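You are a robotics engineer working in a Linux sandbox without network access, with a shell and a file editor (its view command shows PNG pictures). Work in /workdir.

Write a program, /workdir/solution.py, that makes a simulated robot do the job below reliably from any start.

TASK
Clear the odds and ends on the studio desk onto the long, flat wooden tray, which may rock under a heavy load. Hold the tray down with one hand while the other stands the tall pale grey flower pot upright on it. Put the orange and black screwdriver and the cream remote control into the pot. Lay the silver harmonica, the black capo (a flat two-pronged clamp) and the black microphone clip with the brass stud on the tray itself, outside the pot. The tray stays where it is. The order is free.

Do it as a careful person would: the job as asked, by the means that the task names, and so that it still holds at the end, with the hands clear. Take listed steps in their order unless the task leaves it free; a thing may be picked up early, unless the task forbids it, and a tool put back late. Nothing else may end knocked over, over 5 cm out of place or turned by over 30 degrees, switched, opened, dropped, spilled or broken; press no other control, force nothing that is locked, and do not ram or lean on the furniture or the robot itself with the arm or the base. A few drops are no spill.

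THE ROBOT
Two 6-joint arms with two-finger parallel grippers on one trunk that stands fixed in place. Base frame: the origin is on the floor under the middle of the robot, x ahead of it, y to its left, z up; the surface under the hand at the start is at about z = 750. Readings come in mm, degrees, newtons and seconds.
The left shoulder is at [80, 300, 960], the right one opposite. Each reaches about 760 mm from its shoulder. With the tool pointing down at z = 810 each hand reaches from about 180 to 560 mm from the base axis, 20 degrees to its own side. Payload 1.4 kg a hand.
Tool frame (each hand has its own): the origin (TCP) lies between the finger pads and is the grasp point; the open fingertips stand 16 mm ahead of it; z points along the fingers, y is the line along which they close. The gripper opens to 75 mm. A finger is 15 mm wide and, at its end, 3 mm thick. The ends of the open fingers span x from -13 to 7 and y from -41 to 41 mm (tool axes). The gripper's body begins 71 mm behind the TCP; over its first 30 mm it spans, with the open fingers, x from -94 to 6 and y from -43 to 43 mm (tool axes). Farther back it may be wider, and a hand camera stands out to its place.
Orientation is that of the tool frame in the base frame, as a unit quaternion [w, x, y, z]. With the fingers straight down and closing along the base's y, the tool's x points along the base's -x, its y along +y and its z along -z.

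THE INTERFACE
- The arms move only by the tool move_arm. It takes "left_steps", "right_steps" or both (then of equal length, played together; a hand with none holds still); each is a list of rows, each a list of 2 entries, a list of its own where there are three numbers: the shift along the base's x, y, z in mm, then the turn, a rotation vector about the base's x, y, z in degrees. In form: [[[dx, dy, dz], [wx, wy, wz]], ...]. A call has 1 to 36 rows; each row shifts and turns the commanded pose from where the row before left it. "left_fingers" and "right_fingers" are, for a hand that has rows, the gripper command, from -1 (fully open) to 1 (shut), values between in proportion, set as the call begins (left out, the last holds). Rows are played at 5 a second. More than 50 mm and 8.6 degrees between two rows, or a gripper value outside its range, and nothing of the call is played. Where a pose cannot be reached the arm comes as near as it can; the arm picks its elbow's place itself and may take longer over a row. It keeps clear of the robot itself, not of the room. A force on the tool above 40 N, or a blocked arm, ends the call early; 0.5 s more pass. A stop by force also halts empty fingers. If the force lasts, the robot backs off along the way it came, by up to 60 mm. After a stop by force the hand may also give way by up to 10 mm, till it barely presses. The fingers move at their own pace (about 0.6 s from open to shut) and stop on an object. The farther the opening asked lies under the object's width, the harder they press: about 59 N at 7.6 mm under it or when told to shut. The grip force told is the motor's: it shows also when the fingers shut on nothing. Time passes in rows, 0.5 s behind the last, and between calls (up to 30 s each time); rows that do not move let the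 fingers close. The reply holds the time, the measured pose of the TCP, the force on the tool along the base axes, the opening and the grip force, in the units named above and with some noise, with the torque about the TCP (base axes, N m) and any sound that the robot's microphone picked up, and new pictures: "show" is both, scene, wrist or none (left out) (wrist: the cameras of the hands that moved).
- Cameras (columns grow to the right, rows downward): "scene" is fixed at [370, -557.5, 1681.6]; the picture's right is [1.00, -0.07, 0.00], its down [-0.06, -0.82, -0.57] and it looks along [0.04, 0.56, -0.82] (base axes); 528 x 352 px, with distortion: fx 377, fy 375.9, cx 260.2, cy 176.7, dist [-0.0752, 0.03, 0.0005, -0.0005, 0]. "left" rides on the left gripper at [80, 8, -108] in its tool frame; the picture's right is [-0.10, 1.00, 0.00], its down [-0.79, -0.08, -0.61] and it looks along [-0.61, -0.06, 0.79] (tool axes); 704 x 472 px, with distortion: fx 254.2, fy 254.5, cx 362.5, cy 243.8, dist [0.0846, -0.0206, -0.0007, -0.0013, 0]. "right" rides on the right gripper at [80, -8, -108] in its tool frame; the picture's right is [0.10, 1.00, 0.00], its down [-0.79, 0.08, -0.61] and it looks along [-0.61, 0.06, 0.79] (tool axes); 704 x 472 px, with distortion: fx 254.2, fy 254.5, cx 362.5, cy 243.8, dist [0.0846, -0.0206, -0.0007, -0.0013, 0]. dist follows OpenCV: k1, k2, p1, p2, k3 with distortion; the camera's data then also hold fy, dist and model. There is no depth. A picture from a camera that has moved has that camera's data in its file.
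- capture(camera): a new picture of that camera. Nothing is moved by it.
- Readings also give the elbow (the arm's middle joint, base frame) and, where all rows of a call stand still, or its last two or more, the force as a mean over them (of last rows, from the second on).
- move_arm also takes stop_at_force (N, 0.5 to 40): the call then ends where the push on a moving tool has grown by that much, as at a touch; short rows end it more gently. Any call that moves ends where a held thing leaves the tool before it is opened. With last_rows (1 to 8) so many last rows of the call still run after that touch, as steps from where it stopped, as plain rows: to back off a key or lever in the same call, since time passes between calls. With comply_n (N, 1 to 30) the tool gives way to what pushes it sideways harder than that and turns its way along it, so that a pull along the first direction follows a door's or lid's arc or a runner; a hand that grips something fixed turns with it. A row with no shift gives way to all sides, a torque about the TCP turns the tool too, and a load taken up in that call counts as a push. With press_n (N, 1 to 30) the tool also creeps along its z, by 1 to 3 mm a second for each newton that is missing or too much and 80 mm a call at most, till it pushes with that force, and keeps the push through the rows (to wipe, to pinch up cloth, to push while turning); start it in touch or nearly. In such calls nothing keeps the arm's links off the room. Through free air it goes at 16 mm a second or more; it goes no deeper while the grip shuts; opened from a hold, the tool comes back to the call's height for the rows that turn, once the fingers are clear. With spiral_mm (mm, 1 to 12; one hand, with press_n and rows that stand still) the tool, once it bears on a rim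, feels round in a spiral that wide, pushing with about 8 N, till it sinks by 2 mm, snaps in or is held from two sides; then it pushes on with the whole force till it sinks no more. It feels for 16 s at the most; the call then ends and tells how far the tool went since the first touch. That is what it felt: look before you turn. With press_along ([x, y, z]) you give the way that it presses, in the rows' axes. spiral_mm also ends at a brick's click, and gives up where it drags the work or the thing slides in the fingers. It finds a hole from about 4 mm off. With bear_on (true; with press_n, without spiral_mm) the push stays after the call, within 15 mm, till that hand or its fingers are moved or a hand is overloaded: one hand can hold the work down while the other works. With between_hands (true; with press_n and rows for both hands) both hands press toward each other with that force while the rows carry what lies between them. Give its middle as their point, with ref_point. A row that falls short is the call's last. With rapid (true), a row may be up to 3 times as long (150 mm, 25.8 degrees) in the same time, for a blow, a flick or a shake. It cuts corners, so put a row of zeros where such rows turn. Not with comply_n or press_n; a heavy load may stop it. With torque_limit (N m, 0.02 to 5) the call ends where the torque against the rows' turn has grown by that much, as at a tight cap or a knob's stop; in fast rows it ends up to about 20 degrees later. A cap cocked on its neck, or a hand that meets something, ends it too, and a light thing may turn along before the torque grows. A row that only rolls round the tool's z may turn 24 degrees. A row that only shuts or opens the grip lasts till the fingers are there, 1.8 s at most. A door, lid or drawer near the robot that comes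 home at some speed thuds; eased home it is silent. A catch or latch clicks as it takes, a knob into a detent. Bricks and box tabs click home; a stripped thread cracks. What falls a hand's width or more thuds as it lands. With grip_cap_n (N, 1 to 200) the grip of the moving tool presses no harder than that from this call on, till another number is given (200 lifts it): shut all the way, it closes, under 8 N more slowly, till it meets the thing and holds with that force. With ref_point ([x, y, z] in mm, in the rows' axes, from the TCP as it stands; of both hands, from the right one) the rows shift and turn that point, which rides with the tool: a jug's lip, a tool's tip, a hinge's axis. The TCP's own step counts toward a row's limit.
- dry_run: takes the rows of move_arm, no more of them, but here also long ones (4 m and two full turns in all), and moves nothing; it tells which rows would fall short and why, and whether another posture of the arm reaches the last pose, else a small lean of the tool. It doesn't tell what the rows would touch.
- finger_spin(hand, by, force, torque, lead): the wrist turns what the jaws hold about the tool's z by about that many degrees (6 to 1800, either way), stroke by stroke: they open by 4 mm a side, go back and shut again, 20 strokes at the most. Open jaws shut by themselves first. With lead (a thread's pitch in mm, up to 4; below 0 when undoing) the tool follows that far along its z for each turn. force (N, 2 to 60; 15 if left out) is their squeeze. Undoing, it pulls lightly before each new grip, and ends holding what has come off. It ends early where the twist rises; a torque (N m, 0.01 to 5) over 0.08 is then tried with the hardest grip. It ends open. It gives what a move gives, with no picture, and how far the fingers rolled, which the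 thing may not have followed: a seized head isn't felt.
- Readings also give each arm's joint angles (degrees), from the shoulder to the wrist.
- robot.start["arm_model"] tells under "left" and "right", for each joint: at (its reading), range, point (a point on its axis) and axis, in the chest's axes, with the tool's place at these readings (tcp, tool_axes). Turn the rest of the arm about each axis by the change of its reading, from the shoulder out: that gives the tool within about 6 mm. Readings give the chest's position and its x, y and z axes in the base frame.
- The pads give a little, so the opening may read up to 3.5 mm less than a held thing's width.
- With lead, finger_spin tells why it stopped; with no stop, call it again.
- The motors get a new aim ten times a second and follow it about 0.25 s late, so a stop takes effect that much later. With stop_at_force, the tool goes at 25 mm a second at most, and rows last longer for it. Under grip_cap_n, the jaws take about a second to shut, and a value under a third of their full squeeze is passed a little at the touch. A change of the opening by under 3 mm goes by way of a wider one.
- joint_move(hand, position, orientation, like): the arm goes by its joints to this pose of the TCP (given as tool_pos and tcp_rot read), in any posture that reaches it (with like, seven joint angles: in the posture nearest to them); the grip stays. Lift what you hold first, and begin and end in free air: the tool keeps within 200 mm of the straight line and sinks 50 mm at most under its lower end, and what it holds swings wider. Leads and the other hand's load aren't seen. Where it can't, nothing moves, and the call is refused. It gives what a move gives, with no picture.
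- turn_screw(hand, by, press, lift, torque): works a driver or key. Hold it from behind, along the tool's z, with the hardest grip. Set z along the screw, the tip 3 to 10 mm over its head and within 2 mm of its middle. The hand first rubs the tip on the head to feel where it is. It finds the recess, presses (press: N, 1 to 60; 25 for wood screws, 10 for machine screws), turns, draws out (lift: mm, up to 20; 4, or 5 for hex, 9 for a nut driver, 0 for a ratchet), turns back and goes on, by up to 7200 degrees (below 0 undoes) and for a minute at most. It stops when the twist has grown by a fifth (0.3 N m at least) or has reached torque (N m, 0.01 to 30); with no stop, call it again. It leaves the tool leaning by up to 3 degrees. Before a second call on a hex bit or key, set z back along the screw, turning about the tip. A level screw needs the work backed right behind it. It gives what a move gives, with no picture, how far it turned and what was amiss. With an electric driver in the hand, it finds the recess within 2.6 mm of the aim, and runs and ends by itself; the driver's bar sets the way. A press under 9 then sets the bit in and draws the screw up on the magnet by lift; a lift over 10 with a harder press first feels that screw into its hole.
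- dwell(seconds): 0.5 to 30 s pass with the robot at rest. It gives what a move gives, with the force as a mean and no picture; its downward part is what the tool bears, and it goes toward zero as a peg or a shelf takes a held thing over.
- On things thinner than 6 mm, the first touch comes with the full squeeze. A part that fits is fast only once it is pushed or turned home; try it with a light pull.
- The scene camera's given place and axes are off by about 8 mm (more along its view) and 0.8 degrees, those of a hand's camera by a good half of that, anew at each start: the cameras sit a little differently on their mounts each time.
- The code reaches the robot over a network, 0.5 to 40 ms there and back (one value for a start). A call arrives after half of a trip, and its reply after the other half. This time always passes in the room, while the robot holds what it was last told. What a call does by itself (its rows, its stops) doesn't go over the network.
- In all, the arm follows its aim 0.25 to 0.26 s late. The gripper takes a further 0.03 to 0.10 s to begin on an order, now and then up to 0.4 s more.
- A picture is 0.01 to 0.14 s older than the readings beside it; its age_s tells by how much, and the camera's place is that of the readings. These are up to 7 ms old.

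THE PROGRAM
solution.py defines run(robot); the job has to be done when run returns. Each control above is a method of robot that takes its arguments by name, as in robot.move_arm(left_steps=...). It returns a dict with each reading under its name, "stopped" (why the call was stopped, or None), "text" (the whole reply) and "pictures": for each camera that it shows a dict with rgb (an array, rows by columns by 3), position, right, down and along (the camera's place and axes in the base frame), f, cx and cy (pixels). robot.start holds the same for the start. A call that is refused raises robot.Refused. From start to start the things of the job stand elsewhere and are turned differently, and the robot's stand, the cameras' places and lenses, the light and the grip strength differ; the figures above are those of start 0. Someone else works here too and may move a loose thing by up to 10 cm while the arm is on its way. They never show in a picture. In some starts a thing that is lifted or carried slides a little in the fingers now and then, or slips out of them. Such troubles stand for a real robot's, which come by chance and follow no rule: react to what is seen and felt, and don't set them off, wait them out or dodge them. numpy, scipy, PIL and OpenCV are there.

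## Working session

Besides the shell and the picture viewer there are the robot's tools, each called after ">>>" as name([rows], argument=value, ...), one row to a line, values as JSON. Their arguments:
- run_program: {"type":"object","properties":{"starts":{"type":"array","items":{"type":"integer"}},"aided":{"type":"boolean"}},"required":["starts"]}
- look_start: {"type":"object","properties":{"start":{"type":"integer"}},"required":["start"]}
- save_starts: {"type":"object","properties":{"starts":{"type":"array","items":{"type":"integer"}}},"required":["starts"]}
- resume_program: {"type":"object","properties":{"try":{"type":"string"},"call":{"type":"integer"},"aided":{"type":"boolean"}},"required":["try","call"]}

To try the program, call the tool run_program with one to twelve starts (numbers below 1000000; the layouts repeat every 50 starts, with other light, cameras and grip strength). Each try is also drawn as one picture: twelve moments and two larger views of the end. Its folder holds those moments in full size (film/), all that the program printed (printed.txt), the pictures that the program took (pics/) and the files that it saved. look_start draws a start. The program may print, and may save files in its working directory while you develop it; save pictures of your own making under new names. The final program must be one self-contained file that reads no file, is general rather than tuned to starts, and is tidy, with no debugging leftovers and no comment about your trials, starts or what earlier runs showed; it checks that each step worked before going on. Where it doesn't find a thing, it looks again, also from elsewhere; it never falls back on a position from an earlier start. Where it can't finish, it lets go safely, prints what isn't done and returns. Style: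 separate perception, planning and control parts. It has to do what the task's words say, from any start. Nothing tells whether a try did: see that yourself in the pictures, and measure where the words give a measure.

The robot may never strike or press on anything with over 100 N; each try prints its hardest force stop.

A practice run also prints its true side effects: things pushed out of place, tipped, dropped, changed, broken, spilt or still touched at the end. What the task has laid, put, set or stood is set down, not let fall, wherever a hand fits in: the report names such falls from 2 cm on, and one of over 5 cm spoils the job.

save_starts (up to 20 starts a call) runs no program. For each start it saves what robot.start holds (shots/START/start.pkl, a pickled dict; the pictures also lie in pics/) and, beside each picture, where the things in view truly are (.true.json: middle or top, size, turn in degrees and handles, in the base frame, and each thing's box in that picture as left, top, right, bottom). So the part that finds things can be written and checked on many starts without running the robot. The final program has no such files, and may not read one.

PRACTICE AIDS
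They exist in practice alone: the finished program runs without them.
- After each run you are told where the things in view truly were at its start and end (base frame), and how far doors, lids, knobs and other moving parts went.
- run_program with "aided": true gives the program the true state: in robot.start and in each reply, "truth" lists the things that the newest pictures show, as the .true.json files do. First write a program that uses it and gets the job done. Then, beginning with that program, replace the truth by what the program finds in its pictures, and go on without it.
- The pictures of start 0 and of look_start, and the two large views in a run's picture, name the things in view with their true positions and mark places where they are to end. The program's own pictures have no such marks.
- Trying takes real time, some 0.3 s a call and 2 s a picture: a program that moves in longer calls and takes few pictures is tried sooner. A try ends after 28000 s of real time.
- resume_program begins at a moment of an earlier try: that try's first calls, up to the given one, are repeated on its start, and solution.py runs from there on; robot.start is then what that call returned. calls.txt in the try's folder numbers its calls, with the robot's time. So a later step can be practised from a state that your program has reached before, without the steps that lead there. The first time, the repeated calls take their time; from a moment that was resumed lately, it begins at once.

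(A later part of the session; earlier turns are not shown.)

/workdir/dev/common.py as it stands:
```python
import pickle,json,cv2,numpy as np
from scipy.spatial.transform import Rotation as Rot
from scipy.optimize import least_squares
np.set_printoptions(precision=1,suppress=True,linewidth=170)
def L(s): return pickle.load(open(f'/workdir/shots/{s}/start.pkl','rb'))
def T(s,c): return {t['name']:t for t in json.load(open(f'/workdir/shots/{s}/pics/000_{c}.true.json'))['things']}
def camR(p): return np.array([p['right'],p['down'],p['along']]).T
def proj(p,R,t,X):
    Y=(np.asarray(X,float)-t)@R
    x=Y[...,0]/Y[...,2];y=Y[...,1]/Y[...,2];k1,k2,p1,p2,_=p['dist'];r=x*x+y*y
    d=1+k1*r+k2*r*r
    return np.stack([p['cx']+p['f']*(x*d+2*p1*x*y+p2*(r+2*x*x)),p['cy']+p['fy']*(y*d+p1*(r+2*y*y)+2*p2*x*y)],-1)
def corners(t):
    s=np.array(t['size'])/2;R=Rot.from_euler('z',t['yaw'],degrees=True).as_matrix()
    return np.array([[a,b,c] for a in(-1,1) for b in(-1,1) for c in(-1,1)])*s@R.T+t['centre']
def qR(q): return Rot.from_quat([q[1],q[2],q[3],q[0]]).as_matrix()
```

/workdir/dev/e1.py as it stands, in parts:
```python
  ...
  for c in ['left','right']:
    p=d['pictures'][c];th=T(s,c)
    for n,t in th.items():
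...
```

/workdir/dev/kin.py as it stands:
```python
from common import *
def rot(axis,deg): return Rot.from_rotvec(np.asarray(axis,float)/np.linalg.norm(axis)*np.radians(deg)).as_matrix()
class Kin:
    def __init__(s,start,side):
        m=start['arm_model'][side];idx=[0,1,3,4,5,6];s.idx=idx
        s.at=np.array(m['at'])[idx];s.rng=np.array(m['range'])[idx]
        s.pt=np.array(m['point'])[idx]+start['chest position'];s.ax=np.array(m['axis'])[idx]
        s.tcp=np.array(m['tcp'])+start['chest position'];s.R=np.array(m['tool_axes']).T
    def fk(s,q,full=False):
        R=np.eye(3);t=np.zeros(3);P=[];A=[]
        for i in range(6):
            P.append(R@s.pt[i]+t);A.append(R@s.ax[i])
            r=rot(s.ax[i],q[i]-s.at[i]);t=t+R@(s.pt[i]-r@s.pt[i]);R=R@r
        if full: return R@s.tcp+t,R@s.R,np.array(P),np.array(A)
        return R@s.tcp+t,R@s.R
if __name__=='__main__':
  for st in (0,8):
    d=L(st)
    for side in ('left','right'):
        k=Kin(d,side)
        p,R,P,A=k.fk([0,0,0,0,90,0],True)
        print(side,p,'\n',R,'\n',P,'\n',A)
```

```bash
cd /workdir; R=runs/004_start5; ls $R $R/pics | head -80; head -c 2200 $R/printed.txt; cat $R/calls.txt | cut -c1-200; cat > dev/show.py <<'E'
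import sys,pickle,cv2,numpy as np
def montage(ims,cols,path,w=None):
    if w: ims=[cv2.resize(i,(w,int(w*i.shape[0]/i.shape[1])),interpolation=cv2.INTER_AREA if w<i.shape[1] else cv2.INTER_CUBIC) for i in ims]
    H=max(i.shape[0] for i in ims);W=max(i.shape[1] for i in ims)
    rows=-(-len(ims)//cols);m=np.zeros((rows*H,cols*W,3),np.uint8)
    for k,i in enumerate(ims): m[k//cols*H:k//cols*H+i.shape[0],k%cols*W:k%cols*W+i.shape[1]]=i
    cv2.imwrite(path,m[:,:,::-1])
def lab(im,t):
    im=np.ascontiguousarray(im).copy();cv2.putText(im,t,(5,22),0,.7,(255,255,0),2);return im
if __name__=='__main__':
    log=pickle.load(open(sys.argv[1]+'/log.pkl','rb'));cams=sys.argv[2].split(',')
    tags=sys.argv[5].split(',') if len(sys.argv)>5 else None
    ims=[lab(r['pictures'][c]['rgb'],f'{i} {t} {c}') for i,(t,r) in enumerate(log) for c in cams if c in r.get('pictures',{}) and (not tags or t in tags)]
    montage(ims,int(sys.argv[3]),'/workdir/pics/v.png',int(sys.argv[4]))
E
python3 dev/show.py $R left,right 4 490 a,b,c,d,e,f,g,h
```

```text
runs/004_start5:
calls.txt
film
film.png
log.pkl
pics
printed.txt
solution.py

runs/004_start5/pics:
000_left.json
000_left.png
000_right.json
000_right.png
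000_scene.json
000_scene.png
004_left.json
004_left.png
004_right.json
004_right.png
004_scene.json
004_scene.png
005_left.json
005_left.png
005_right.json
005_right.png
005_scene.json
005_scene.png
006_left.json
006_left.png
006_right.json
006_right.png
006_scene.json
006_scene.png
007_left.json
007_left.png
007_right.json
007_right.png
007_scene.json
007_scene.png
008_left.json
008_left.png
008_right.json
008_right.png
008_scene.json
008_scene.png
009_left.json
009_left.png
009_right.json
009_right.png
009_scene.json
009_scene.png
010_left.json
010_left.png
010_right.json
010_right.png
010_scene.json
010_scene.png
011_left.json
011_left.png
011_right.json
011_right.png
012_left.json
012_left.png
012_right.json
012_right.png
013_left.json
013_left.png
zero left t 1.0 err [0.1 0.2 0.1] [-0.  -0.1  0.1] F [1.5, 0.2, 0.1] q [-0.4, 26.8, 0.0, 93.1, 59.6, 89.7, -0.3] w 75.0 None
zero right t 1.0 err [ 0.  -0.2  0. ] [0. 0. 0.] F [-0.1, -0.1, 0.3] q [-0.3, 26.7, 0.0, 93.4, 59.8, 90.4, -0.3] w 75.1 None
zero left t 1.9 err [0.1 0.2 0.1] [-0.  -0.1  0.1] F [0.3, 0.3, -0.5] q [-0.4, 26.8, 0.0, 93.1, 59.6, 89.7, -0.3] w 75.0 None
zero right t 1.9 err [ 0.1 -0.2  0. ] [0. 0. 0.] F [-0.4, -0.3, 0.7] q [-0.3, 26.7, 0.0, 93.4, 59.8, 90.4, -0.3] w 75.1 None
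zero left t 2.8 err [0.1 0.2 0.1] [-0.  -0.1  0.1] F [-0.5, 0.1, 0.3] q [-0.4, 26.8, 0.0, 93.1, 59.6, 89.7, -0.3] w 75.0 None
zero right t 2.8 err [ 0.1 -0.2  0. ] [0. 0. 0.] F [-0.2, -0.6, -0.3] q [-0.3, 26.7, 0.0, 93.4, 59.8, 90.4, -0.3] w 75.1 None
time_s: 2.8
left_tool_pos: [399.4, 301.3, 885.0]
left_tcp_rot: [0.004, -0.001, 1.0, -0.003]
left_ft_force: [-0.5, 0.1, 0.3]
left_mean force: [0.35, 0.01, 0.11]
left_wrist_torque: [0.0, 0.05, -0.01]
left_width: 75.0
left_grasp_force: 0.0
left_joint angles: [-0.4, 26.8, 0.0, 93.1, 59.6, 89.7, -0.3]
left_elbow: [198.2, 300.6, 1195.8]
right_tool_pos: [397.1, -303.5, 884.6]
right_tcp_rot: [0.001, 0.0, 1.0, -0.003]
right_ft_force: [-0.2, -0.6, -0.3]
right_mean force: [0.18, -0.6, -0.17]
right_wrist_torque: [0.04, 0.04, 0.01]
right_width: 75.1
right_grasp_force: 0.1
right_joint angles: [-0.3, 26.7, 0.0, 93.4, 59.8, 90.4, -0.3]
right_elbow: [200.2, -300.8, 1192.9]
left joints allow a turn about the tool's z of: [120.0, -120.0]
right joints allow a turn about the tool's z of: [120.0, -120.0]
chest position: [-0.1, -0.2, 959.9]
chest axes: [[1.0, 0.0, 0.0], [0.0, 1.0, 0.0], [0.0, 0.0, 1.0]]
dict_keys(['stopped', 'text', 'time_s', 'left_tool_pos', 'left_tcp_rot', 'left_ft_force', 'left_mean force', 'left_wrist_torque', 'left_width', 'left_grasp_force', 'left_joint angles', 'left_elbow', 'right_tool_pos', 'right_tcp_rot', 'right_ft_force', 'right_mean force', 'right_wrist_torque', 'right_width', 'right_grasp_force', 'right_joint angles', 'right_elbow', "left joints allow a turn about the tool's z of", "right joints allow a turn about the tool's z of", 'chest position', 'chest axes', 'truth', 'pictures'])
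a left t 4.1 err [-0.9 -0.1 -4.1 1.0 s move_arm
2 1.9 s move_arm
3 2.8 s move_arm
4 4.1 s move_arm
5 5.9 s move_arm
6 8.3 s move_arm
7 10.7 s move_arm
8 15.6 s move_arm
9 18.8 s move_arm
10 21.4 s move_arm
11 23.3 s move_arm
12 25.5 s move_arm
13 25.6 s capture
```

View /workdir/pics/v.png

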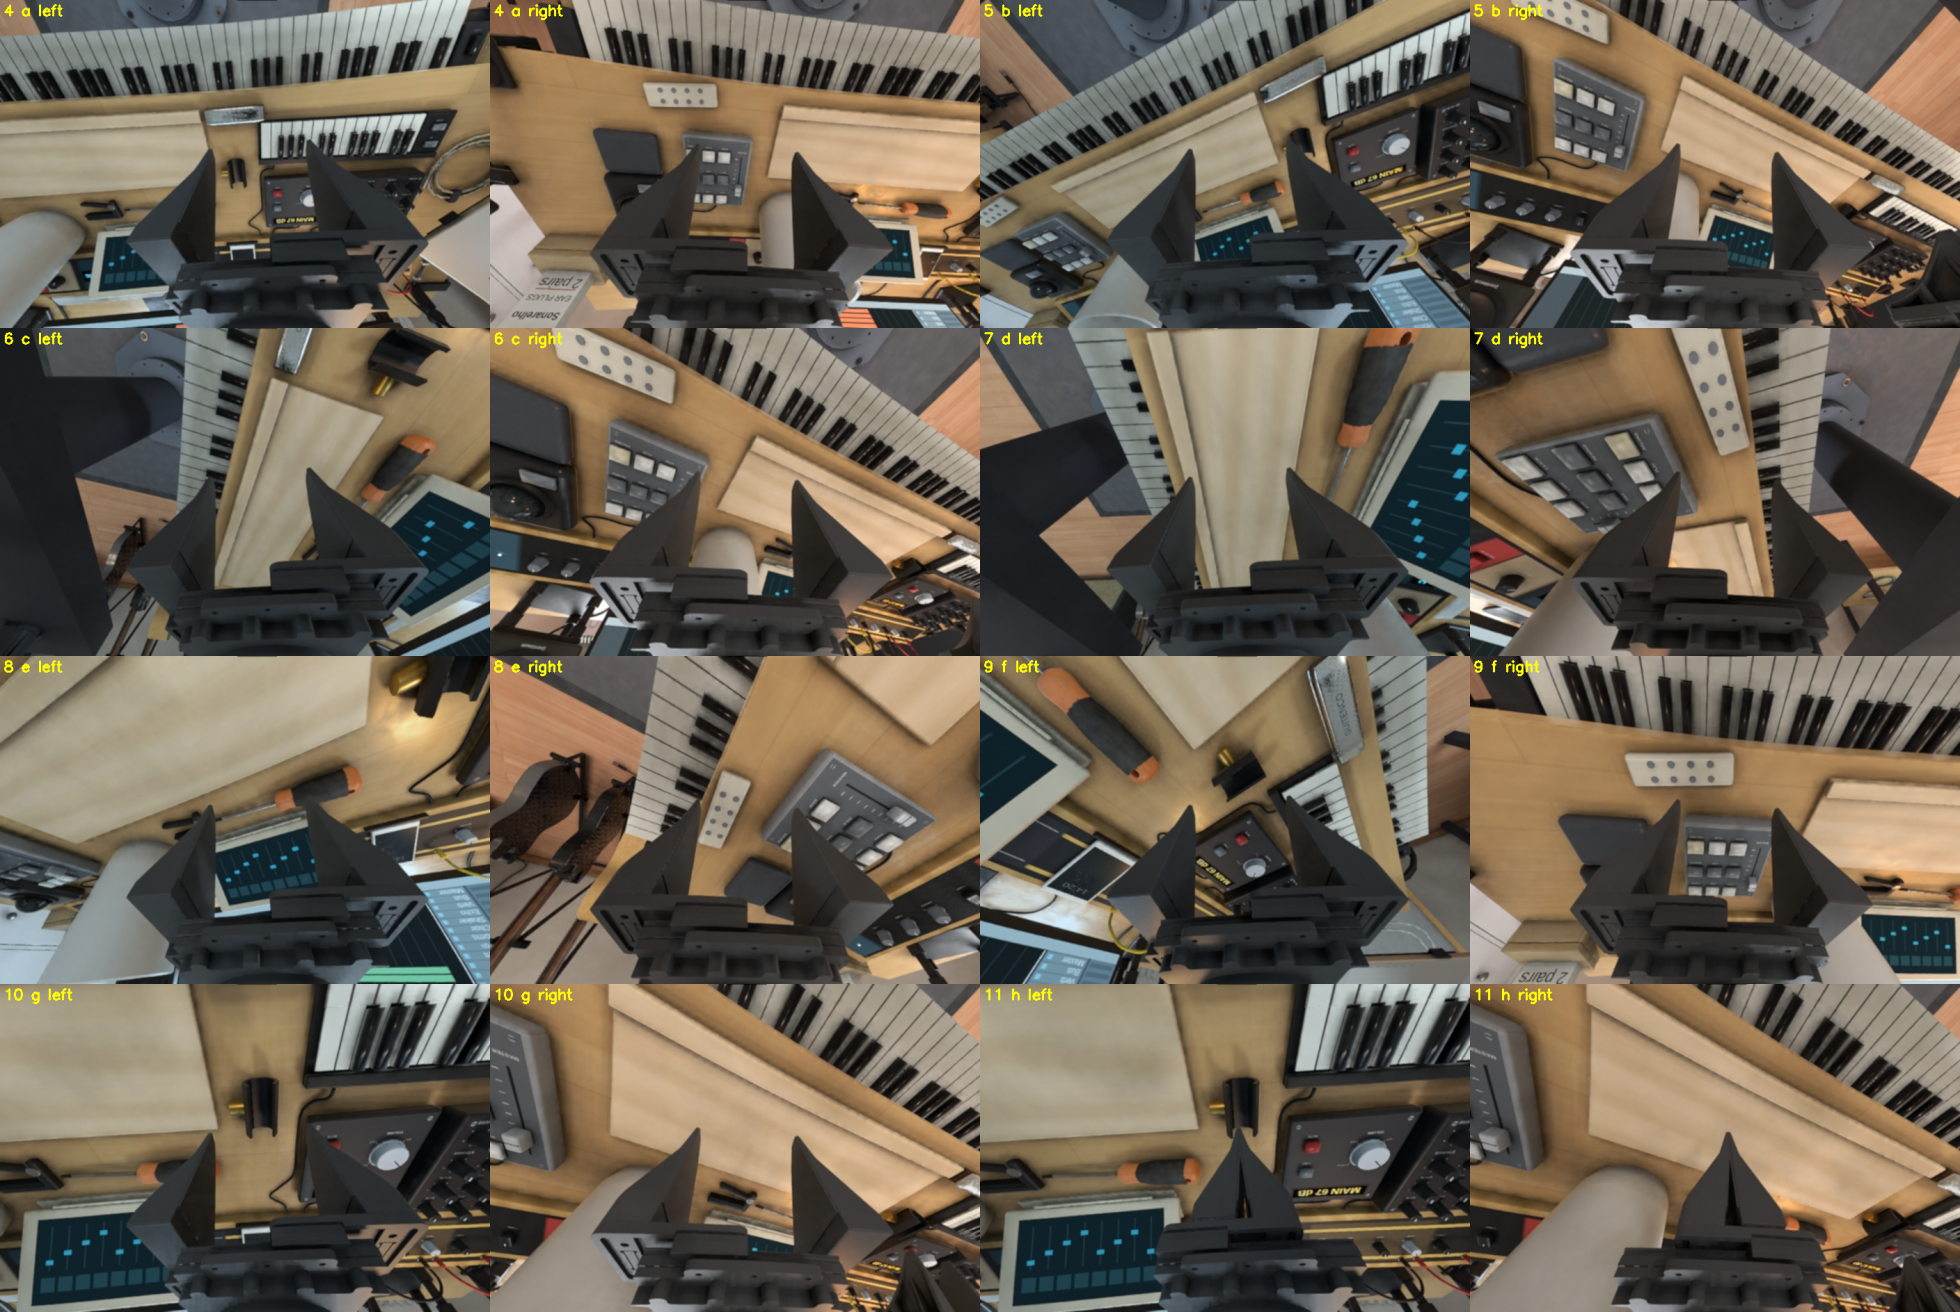

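```bash
cd /workdir/dev; cat > sfm0.py <<'E'
from common import *
from show import *
import sys,time
def undist(p,uv):
    K=np.array([[p['f'],0,p['cx']],[0,p['fy'],p['cy']],[0,0,1]])
    return cv2.undistortPointsIter(np.asarray(uv,np.float64).reshape(-1,1,2),K,np.array(p['dist'],float),None,None,(3,20,1e-6)).reshape(-1,2)
def ortho(p,R,t,z=755,x=(250,800),y=(-550,550),res=1.):
    X,Y=np.meshgrid(np.arange(x[0],x[1],res),np.arange(y[0],y[1],res),indexing='ij')
    P=np.stack([X,Y,0*X+z],-1);u=proj(p,R,t,P).astype(np.float32)
    Yc=(P-t)@R;bad=(Yc[...,2]<.45*np.linalg.norm(Yc,axis=-1));u[bad]=-5
    return cv2.remap(p['rgb'],u[...,0],u[...,1],cv2.INTER_CUBIC)
if __name__=='__main__':
    log=pickle.load(open(sys.argv[1]+'/log.pkl','rb'))
    ims=[]
    for t,r in log:
        if t in('a','b','c','g'):
            for c in('left','right','scene'):
                p=r['pictures'][c]
                o=ortho(p,camR(p),p['position'],z=761).copy()
                cv2.rectangle(o,(550-230,375-250),(550+210,525-250),(255,0,0),1)
                ims.append(lab(o[::-1,::-1],t+c))
    montage(ims,3,'/workdir/pics/v.png',660)
E
python3 sfm0.py ../runs/004_start5
```

```text
(no output)
```

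View /workdir/pics/v.png

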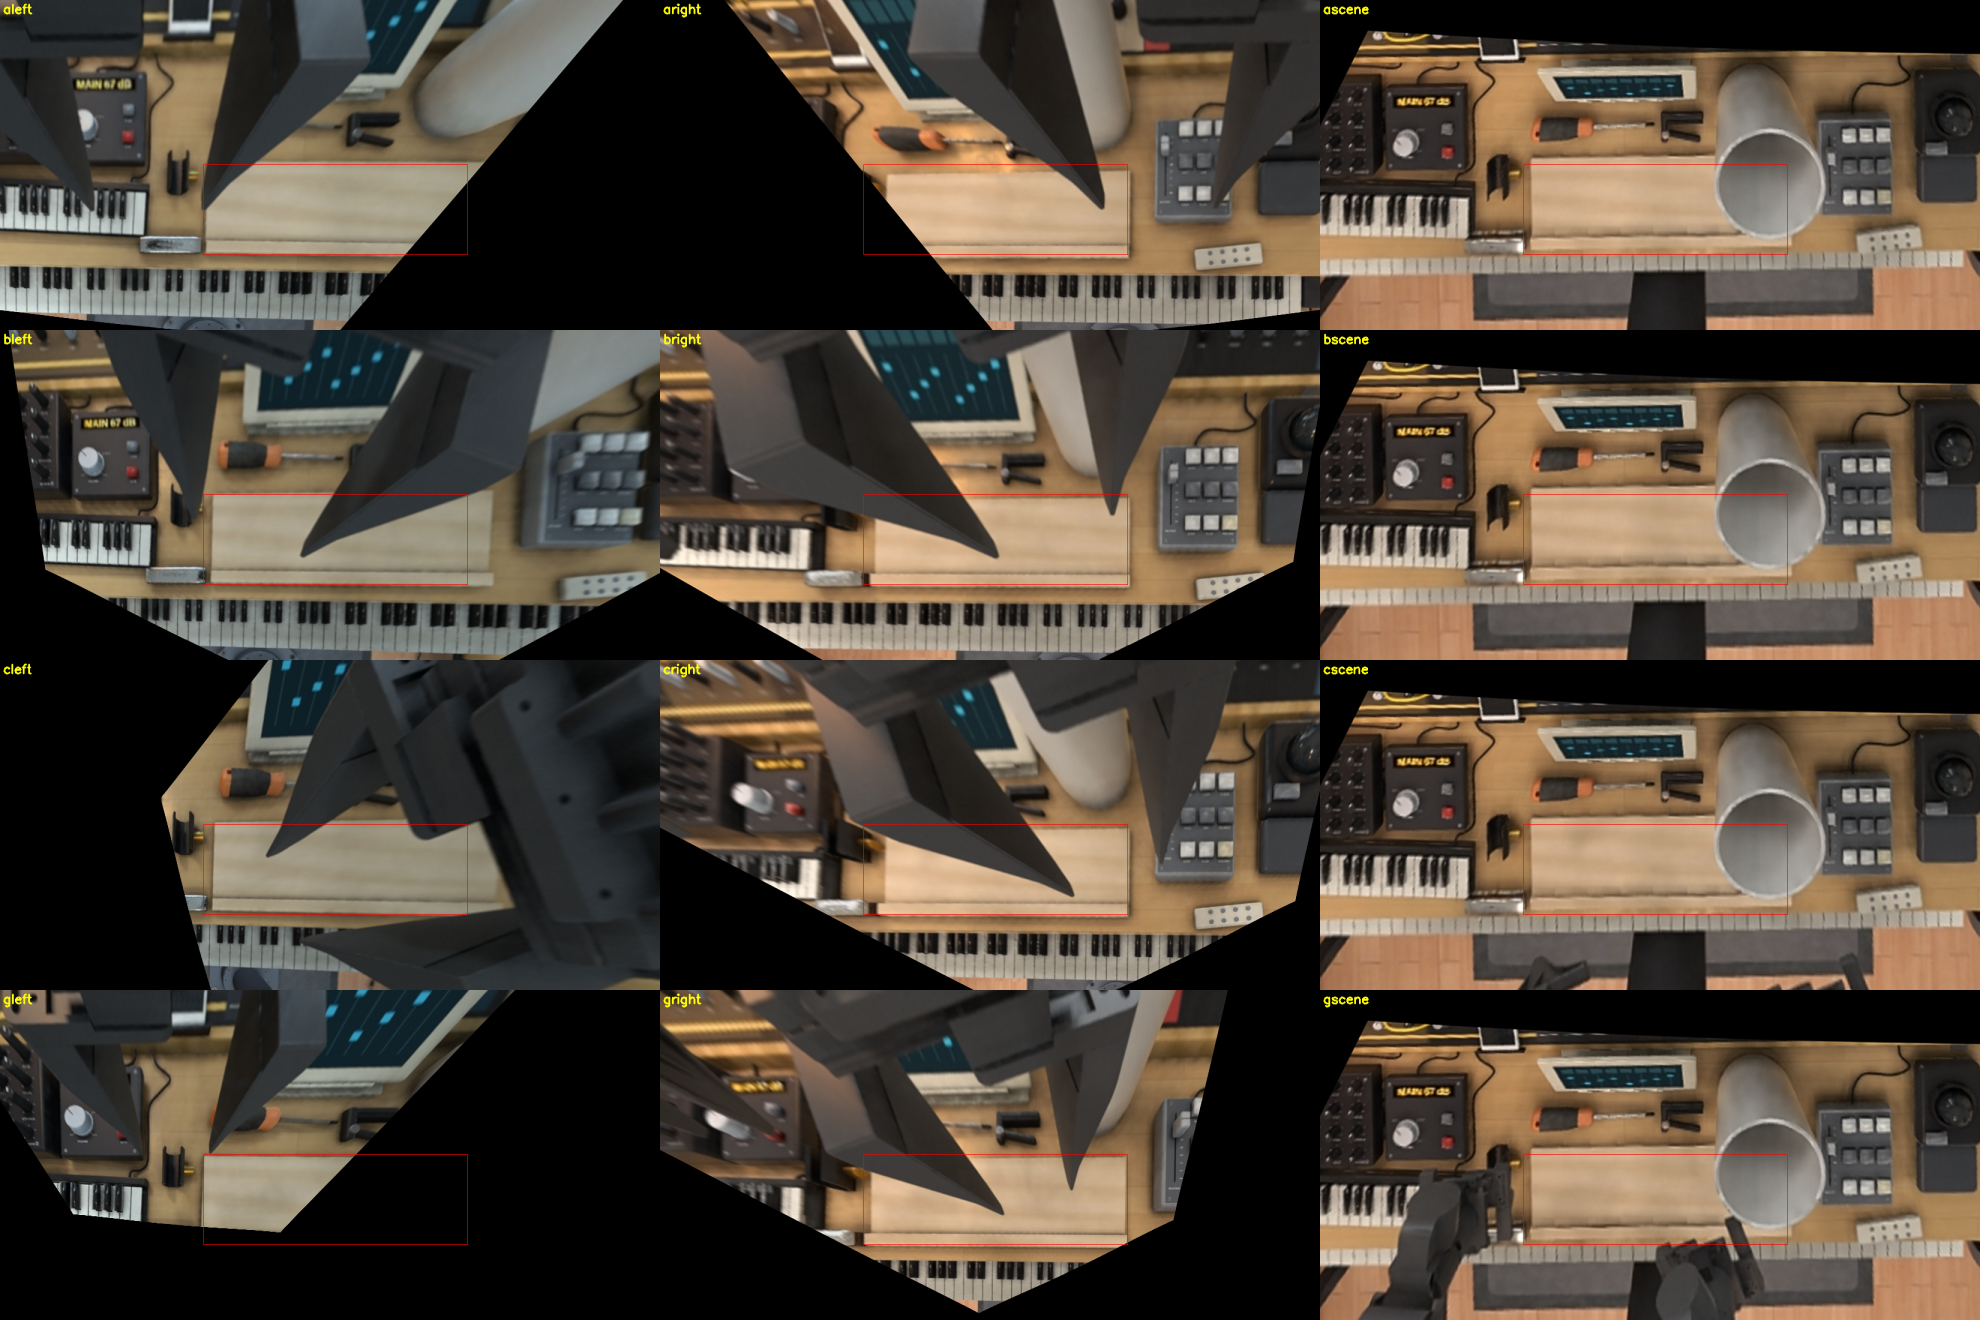

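```bash
cd /workdir/dev; cat > sfm1.py <<'E'
from sfm0 import *
from kin import Kin
import scipy.sparse as sp
from scipy.sparse.csgraph import connected_components
X0,Y0,X1,Y1=200,-600,850,600
def grip_mask(p,side,w):
    R=camR(p)
    m=np.full(p['rgb'].shape[:2],255,np.uint8)
    s=1 if side=='left' else -1
    Rc=np.array([[-.1*s,1,0],[-.79,-.08*s,-.61],[-.61,-.06*s,.79]]).T;Rc/=np.linalg.norm(Rc,axis=0);tc=np.array([80,8*s,-108])
    for g in(-1,1):
        P=np.array([[x,g*(w/2+y),z] for x,y,z in[(12,-6,22),(12,9,22),(-16,-6,22),(-16,9,22),(16,-6,-60),(16,36,-60),(-70,-6,-60),(-70,36,-60),(16,36,-100),(16,-40,-62),(16,-40,-100)]])
        cv2.fillConvexPoly(m,cv2.convexHull(proj(p,Rc,tc,P).astype(np.int32)),0)
    P=np.array([[x,y,z] for x in(16,-90) for y in(-55,55) for z in(-60,-110)])
    cv2.fillConvexPoly(m,cv2.convexHull(proj(p,Rc,tc,P).astype(np.int32)),0)
    return m
def feats(v,res=1.):
    p=v['p'];X,Y=np.meshgrid(np.arange(X0,X1,res),np.arange(Y0,Y1,res),indexing='ij')
    P=np.stack([X,Y,0*X+765],-1);u=proj(p,v['R'],v['t'],P).astype(np.float32)
    Yc=(P-v['t'])@v['R'];n=np.linalg.norm(Yc,axis=-1);bad=(Yc[...,2]<.45*n)|((v['t'][2]-765)<.35*n);u[bad]=-5
    g=cv2.cvtColor(p['rgb'],cv2.COLOR_RGB2GRAY)
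    o=cv2.remap(g,u[...,0],u[...,1],cv2.INTER_CUBIC);m=cv2.remap(v['mask'],u[...,0],u[...,1],cv2.INTER_NEAREST)
    m=cv2.erode(m,np.ones((11,11),np.uint8))
    o=(255*(o/255.)**.7).astype(np.uint8)
    sift=cv2.SIFT_create(contrastThreshold=.015,edgeThreshold=8)
    k=sift.detect(o,m);seen=set();kk=[]
    for a in k:
        if a.pt in seen or a.size>25: continue
        seen.add(a.pt);a.angle=0;kk.append(a)
    k,d=sift.compute(o,kk);d=np.sqrt(d/d.sum(1,keepdims=True))
    xy=np.array([[X0+a.pt[1]*res,Y0+a.pt[0]*res,765] for a in k])
    Yc=(xy-v['t'])@v['R'];v['n']=Yc[:,:2]/Yc[:,2:];v['d']=d;v['xy']=xy[:,:2];v['sz']=np.array([a.size for a in k])
def match(a,b):
    S=a['d']@b['d'].T;D=np.sqrt(np.maximum(2-2*S,0));D[np.linalg.norm(a['xy'][:,None]-b['xy'][None],axis=-1)>70]=1.4
    j=D.argmin(1);i=np.arange(len(j));d1=D[i,j];ok=D.argmin(0)[j]==i
    D[i,j]=2;ok&=(d1<.8*D.min(1))&(d1<.8*D.min(0)[j])&(d1<.55)
    return i[ok],j[ok]
def skew(v):
    S=np.zeros(v.shape+(3,));S[...,0,1]=-v[...,2];S[...,0,2]=v[...,1];S[...,1,2]=-v[...,0];return S-S.swapaxes(-1,-2)
def ba(V,cam,pt,obs,X,fixed=None,sig=(8,3)):
    n=len(V);m=len(X);Xp=X.copy();pw=np.tile([1e-6,1e-6,1/40**2],(m,1))
    if fixed is not None: pw[fixed]=1/.5**2
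    for c in [12,12,8,8,5,5,3,3,2,2,1.5,1.5,1,1,1,1,1]:
        R=np.array([v['R'] for v in V])[cam];t=np.array([v['t'] for v in V])[cam];f=np.array([v['p']['f'] for v in V])[cam]
        d=X[pt]-t;Y=np.einsum('ni,nij->nj',d,R);r=(Y[:,:2]/Y[:,2:]-obs)*f[:,None]
        e=np.linalg.norm(r,axis=1);w=1/(1+(e/c)**2)**2
        if fixed is not None: w[np.isin(pt,fixed)]=4
        Jy=np.zeros((len(r),2,3));Jy[:,0,0]=Jy[:,1,1]=1;Jy[:,:,2]=-Y[:,:2]/Y[:,2:];Jy*=(f/Y[:,2])[:,None,None]
        Jx=Jy@R.swapaxes(1,2);Jc=np.concatenate([-Jx,Jx@skew(d)],2)
        U=np.zeros((n,6,6));np.add.at(U,cam,w[:,None,None]*Jc.swapaxes(1,2)@Jc)
        Vv=np.zeros((m,3,3));np.add.at(Vv,pt,w[:,None,None]*Jx.swapaxes(1,2)@Jx);Vv+=pw[:,:,None]*np.eye(3)
        W=np.zeros((m,n,6,3));np.add.at(W,(pt,cam),w[:,None,None]*Jc.swapaxes(1,2)@Jx);W=W.reshape(m,6*n,3)
        gc=np.zeros((n,6));np.add.at(gc,cam,np.einsum('n,nij,ni->nj',w,Jc,r));gx=pw*(X-Xp);np.add.at(gx,pt,np.einsum('n,nij,ni->nj',w,Jx,r))
        H=np.zeros((6*n,6*n))
        for i,v in enumerate(V):
            P=np.diag([1/sig[0]**2]*3+[1/np.radians(sig[1])**2]*3);H[6*i:6*i+6,6*i:6*i+6]=U[i]+P
            gc[i]+=P@np.r_[v['t']-v['t0'],Rot.from_matrix(v['R']@v['R0'].T).as_rotvec()]
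        Vi=np.linalg.inv(Vv);WV=W@Vi
        H-=np.einsum('mak,mbk->ab',WV,W,optimize=True);g=gc.ravel()-np.einsum('mak,mk->a',WV,gx)
        dc=-np.linalg.solve(H,g);X+=-np.einsum('mij,mj->mi',Vi,gx+np.einsum('mak,a->mk',W,dc))
        for i,v in enumerate(V): v['t']=v['t']+dc[6*i:6*i+3];v['R']=Rot.from_rotvec(dc[6*i+3:6*i+6]).as_matrix()@v['R']
    return e,X
def views(log,scene=False):
    V=[]
    for t,r in log:
        for c in('left','right'):
            if c in r.get('pictures',{}) and 'time_s' in r:
                p=r['pictures'][c];R=Rot.from_matrix(camR(p)).as_matrix()
                V.append(dict(p=p,R=R,t=p['position'].copy(),R0=R,t0=p['position'].copy(),c=c,tag=t,r=r,mask=grip_mask(p,c,r[c+'_width'])))
    return V
def solve(V,ctrl=None):
    for v in V: feats(v)
    off=np.cumsum([0]+[len(v['n']) for v in V]);E=[];M=np.zeros((len(V),len(V)),int)
    for a in range(len(V)):
        for b in range(a):
            i,j=match(V[a],V[b]);M[a,b]=len(i);E.append(np.c_[i+off[a],j+off[b]])
    E=np.vstack(E);N=off[-1]
    _,lb=connected_components(sp.coo_matrix((np.ones(len(E)),(E[:,0],E[:,1])),shape=(N,N)),directed=False)
    cnt=np.bincount(lb);keep=cnt[lb]>1;cam=np.repeat(np.arange(len(V)),np.diff(off))[keep];_,pt=np.unique(lb[keep],return_inverse=True)
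    obs=np.vstack([v['n'] for v in V])[keep];xy=np.vstack([v['xy'] for v in V])[keep]
    X=np.c_[np.bincount(pt,xy[:,0])/np.bincount(pt),np.bincount(pt,xy[:,1])/np.bincount(pt),np.full(pt.max()+1,765.)]
    e,X=ba(V,cam,pt,obs,X)
    return e,X,cam,pt,obs
if __name__=='__main__':
    log=pickle.load(open(sys.argv[1]+'/log.pkl','rb'));V=views(log);t0=time.time()
    for it in range(2):
        e,X,cam,pt,obs=solve(V);print(time.time()-t0,len(X),np.median(e),(e<2).mean())
    for i,v in enumerate(V): print(v['tag'],v['c'],len(v['n']),((cam==i)&(e<2)).sum(),(cam==i).sum(),v['t']-v['t0'],np.degrees(Rot.from_matrix(v['R']@v['R0'].T).as_rotvec()))
    ims=[]
    for v in V:
        if v['tag'] in 'abcdefg':
            p=dict(v['p']);p['rgb']=p['rgb']//np.where(v['mask']>0,1,2).astype(np.uint8)[...,None]
            o=ortho(p,v['R'],v['t'],z=761).copy();cv2.rectangle(o,(550-230,375-250),(550+210,525-250),(255,0,0),1);ims.append(lab(o[::-1,::-1],v['tag']+v['c']))
    montage(ims[:12],3,'/workdir/pics/v.png',660)
    pickle.dump((V,X,cam,pt,obs,e),open('/tmp/sfm.pkl','wb'))
E
python3 sfm1.py ../runs/004_start5
```

```text
13.558995008468628 1141 0.4683996435101959 0.6391951488423374
27.466522932052612 1129 0.513453586284587 0.6187089715536105
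start left 409 221 291 [11.9 -6.2  0.3] [-2.   5.1  0.7]
start right 246 120 179 [2.2 3.7 2.2] [ 3.1  2.6 -0.4]
a left 634 159 267 [  8.6   0.8 -10.7] [-2.1  3.4  0.5]
a right 516 128 227 [ 0.8  2.5 -9. ] [ 3.   1.2 -0.5]
b left 892 189 353 [  3.2   3.8 -11.7] [1.6 2.3 0.4]
b right 862 149 316 [  6.9  -3.9 -14.6] [ 1.5  2.1 -0. ]
c left 211 45 100 [-9.4  8.6  3.2] [ 0.9  2.1 -0.4]
c right 529 132 265 [ 0.   1.  -1.8] [ 3.2  1.7 -0.1]
d left 162 35 56 [-8.2 17.7 14.9] [-2.   5.   0.2]
d right 217 29 60 [-1.9 16.8 -3.9] [5.2 2.2 1.2]
e left 131 18 35 [-21.    0.6  -0.6] [ 0.8  0.8 -1.2]
e right 232 38 81 [-9.8  6.5  5.9] [ 1.6  1.6 -0.1]
f left 313 47 80 [ 2.4 -0.5  5.6] [-0.9  4.8  1.1]
f right 177 47 111 [5.7 4.5 7.1] [ 4.7  3.8 -0.3]
g left 208 140 165 [-0.4 -6.7  5.7] [-1.   4.7  1.2]
g right 232 109 160 [ -1.1 -19.9   3.1] [2.9 2.3 0.7]
h left 343 173 214 [-0.3 -6.9  5.9] [-0.9  4.8  1.3]
h right 256 117 167 [ -1.6 -20.    3.2] [2.9 2.3 0.7]
i left 549 239 338 [10.8 -5.9 -0.3] [-1.9  5.   0.4]
i right 285 127 191 [1.6 3.5 1.5] [ 3.   2.5 -0.2]/workdir/dev/sfm1.py:19: RuntimeWarning: overflow encountered in cast
  P=np.stack([X,Y,0*X+765],-1);u=proj(p,v['R'],v['t'],P).astype(np.float32)
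```

View /workdir/pics/v.png

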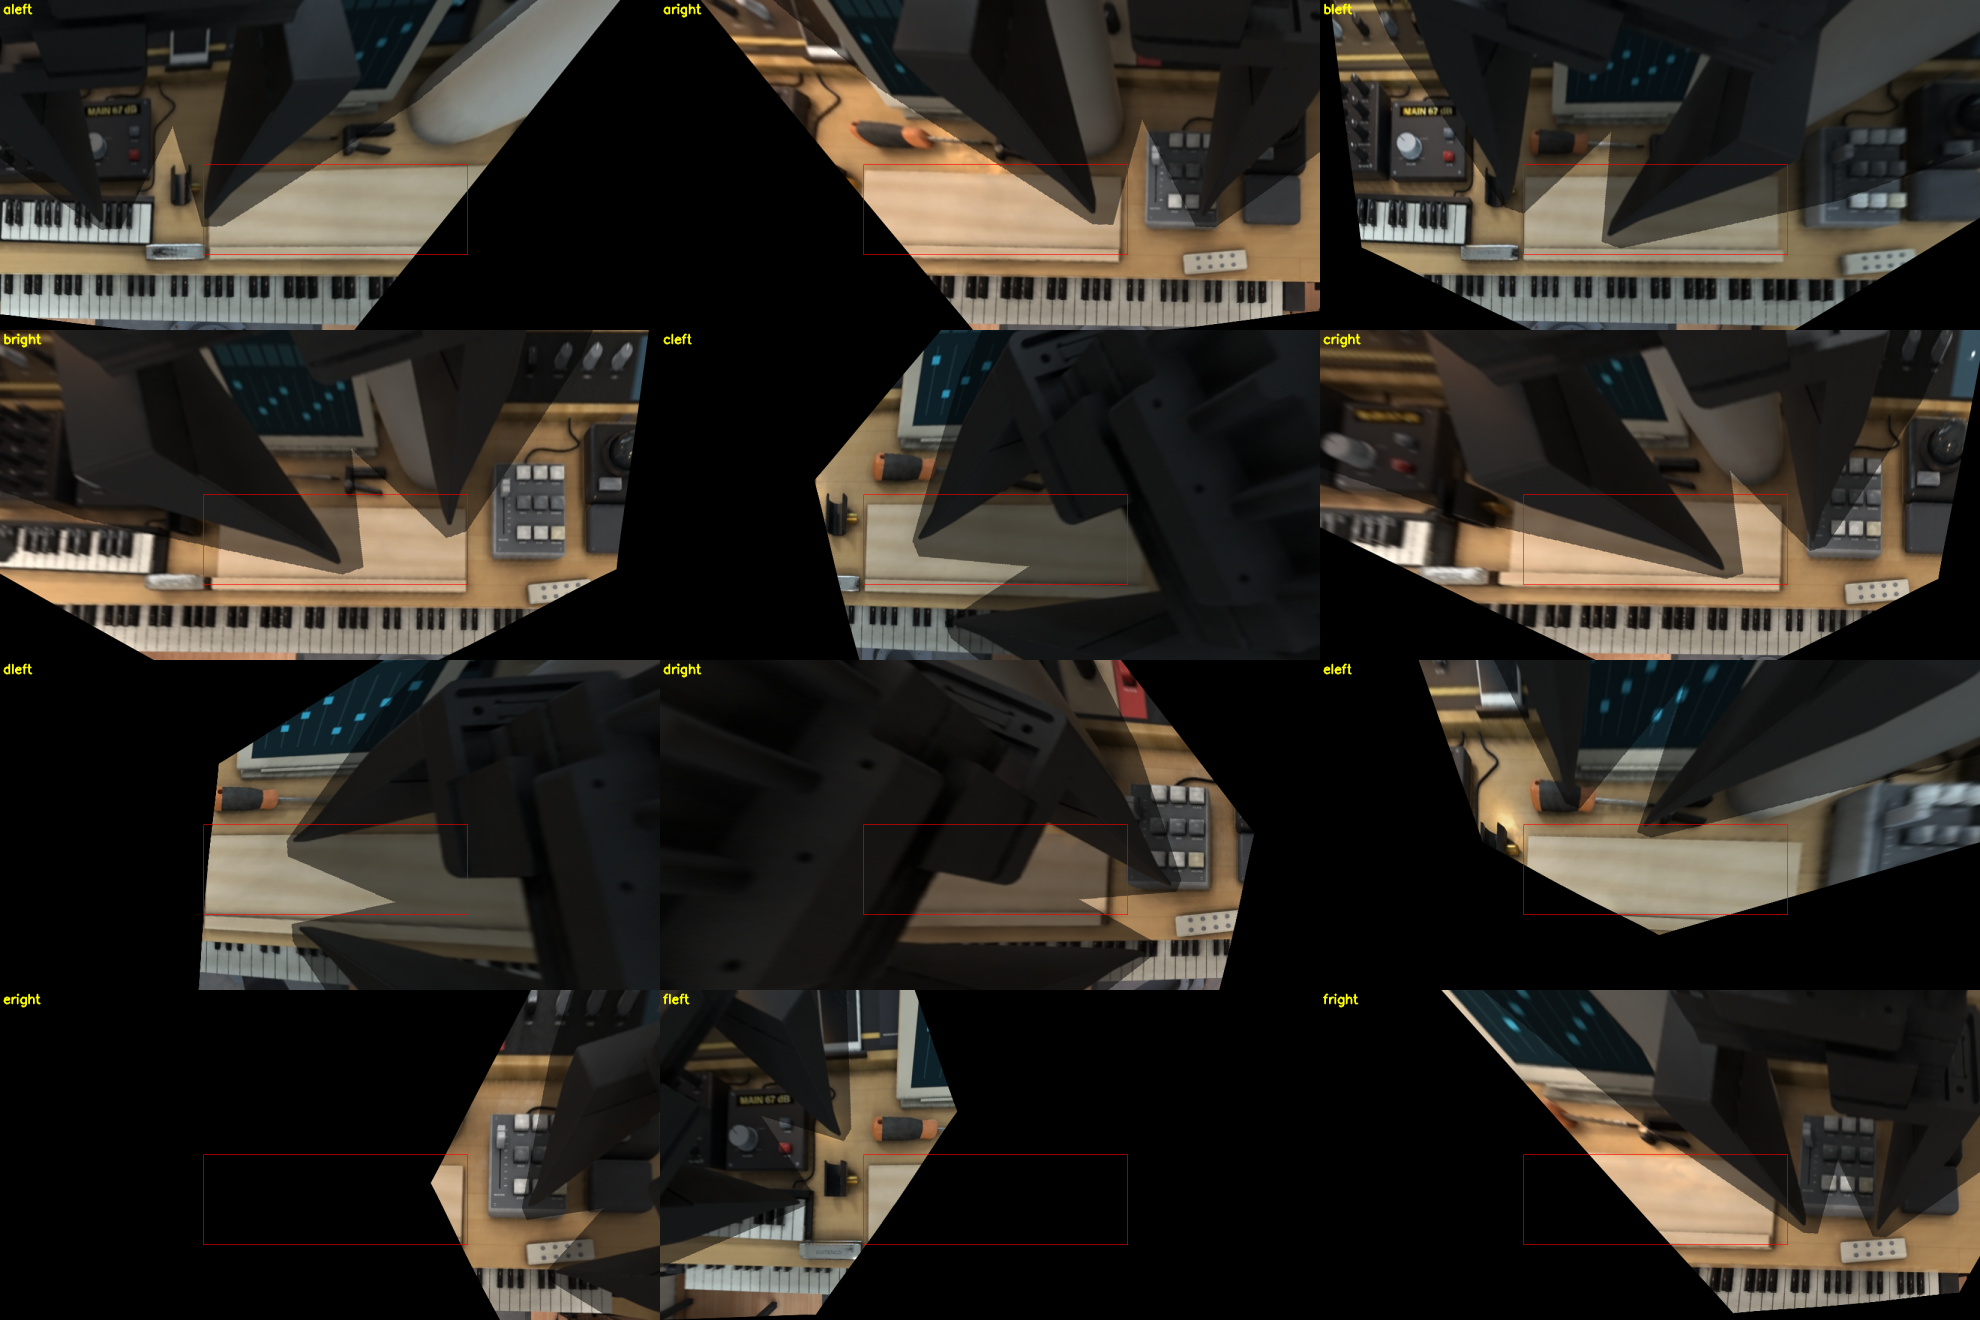

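```bash
cd /workdir; python3 - <<'E'
import cv2,numpy as np,sys
sys.path.insert(0,'dev')
from show import *
R='runs/004_start5/pics/'
ims=[cv2.imread(R+n+'.png')[:,:,::-1] for n in ['009_right','009_left','010_right','008_left']]
montage(ims,2,'pics/v.png',980)
E
```

```text
(no output)
```

View /workdir/pics/v.png

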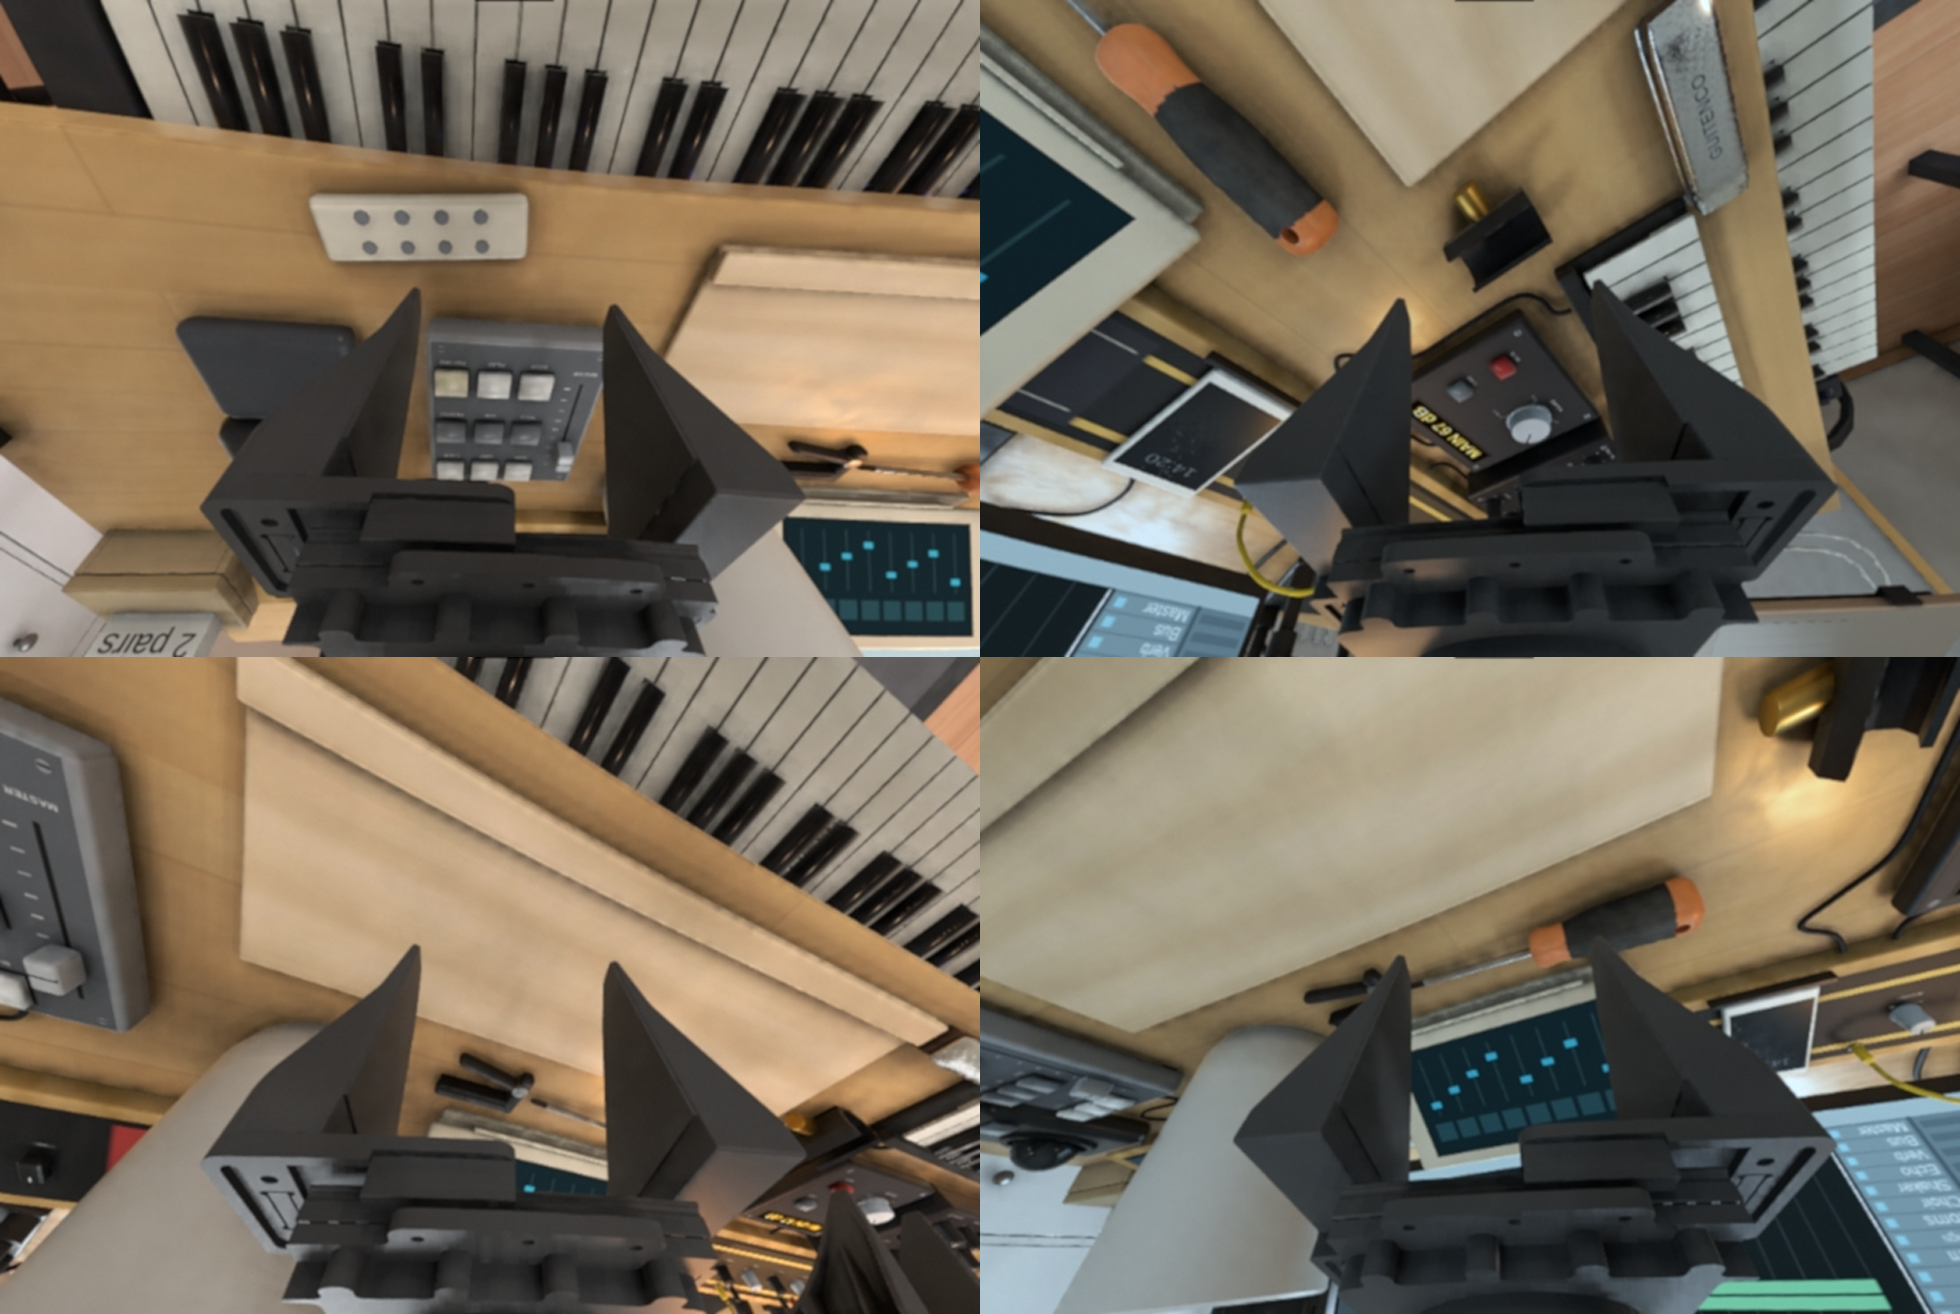

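```bash
cd /workdir/dev; cat > e2.py <<'E'
from sfm0 import *
ims=[]
for s in map(int,sys.argv[1:]):
    d=L(s)
    for c in('left','right'):
        p=d['pictures'][c];im=p['rgb'][:330];f=np.log(cv2.GaussianBlur(im.astype(np.float32),(0,0),.8)+6)
        u=f[...,2]-f[...,0]
        ims+=[lab(im,str(s)),cv2.applyColorMap(np.clip((u+1.1)/1.3*255,0,255).astype(np.uint8),cv2.COLORMAP_TURBO)[:,:,::-1]]
montage(ims,4,'/workdir/pics/v.png',490)
E
python3 e2.py 1 3 6 11 16 23 24 39
```

```text
(no output)
```

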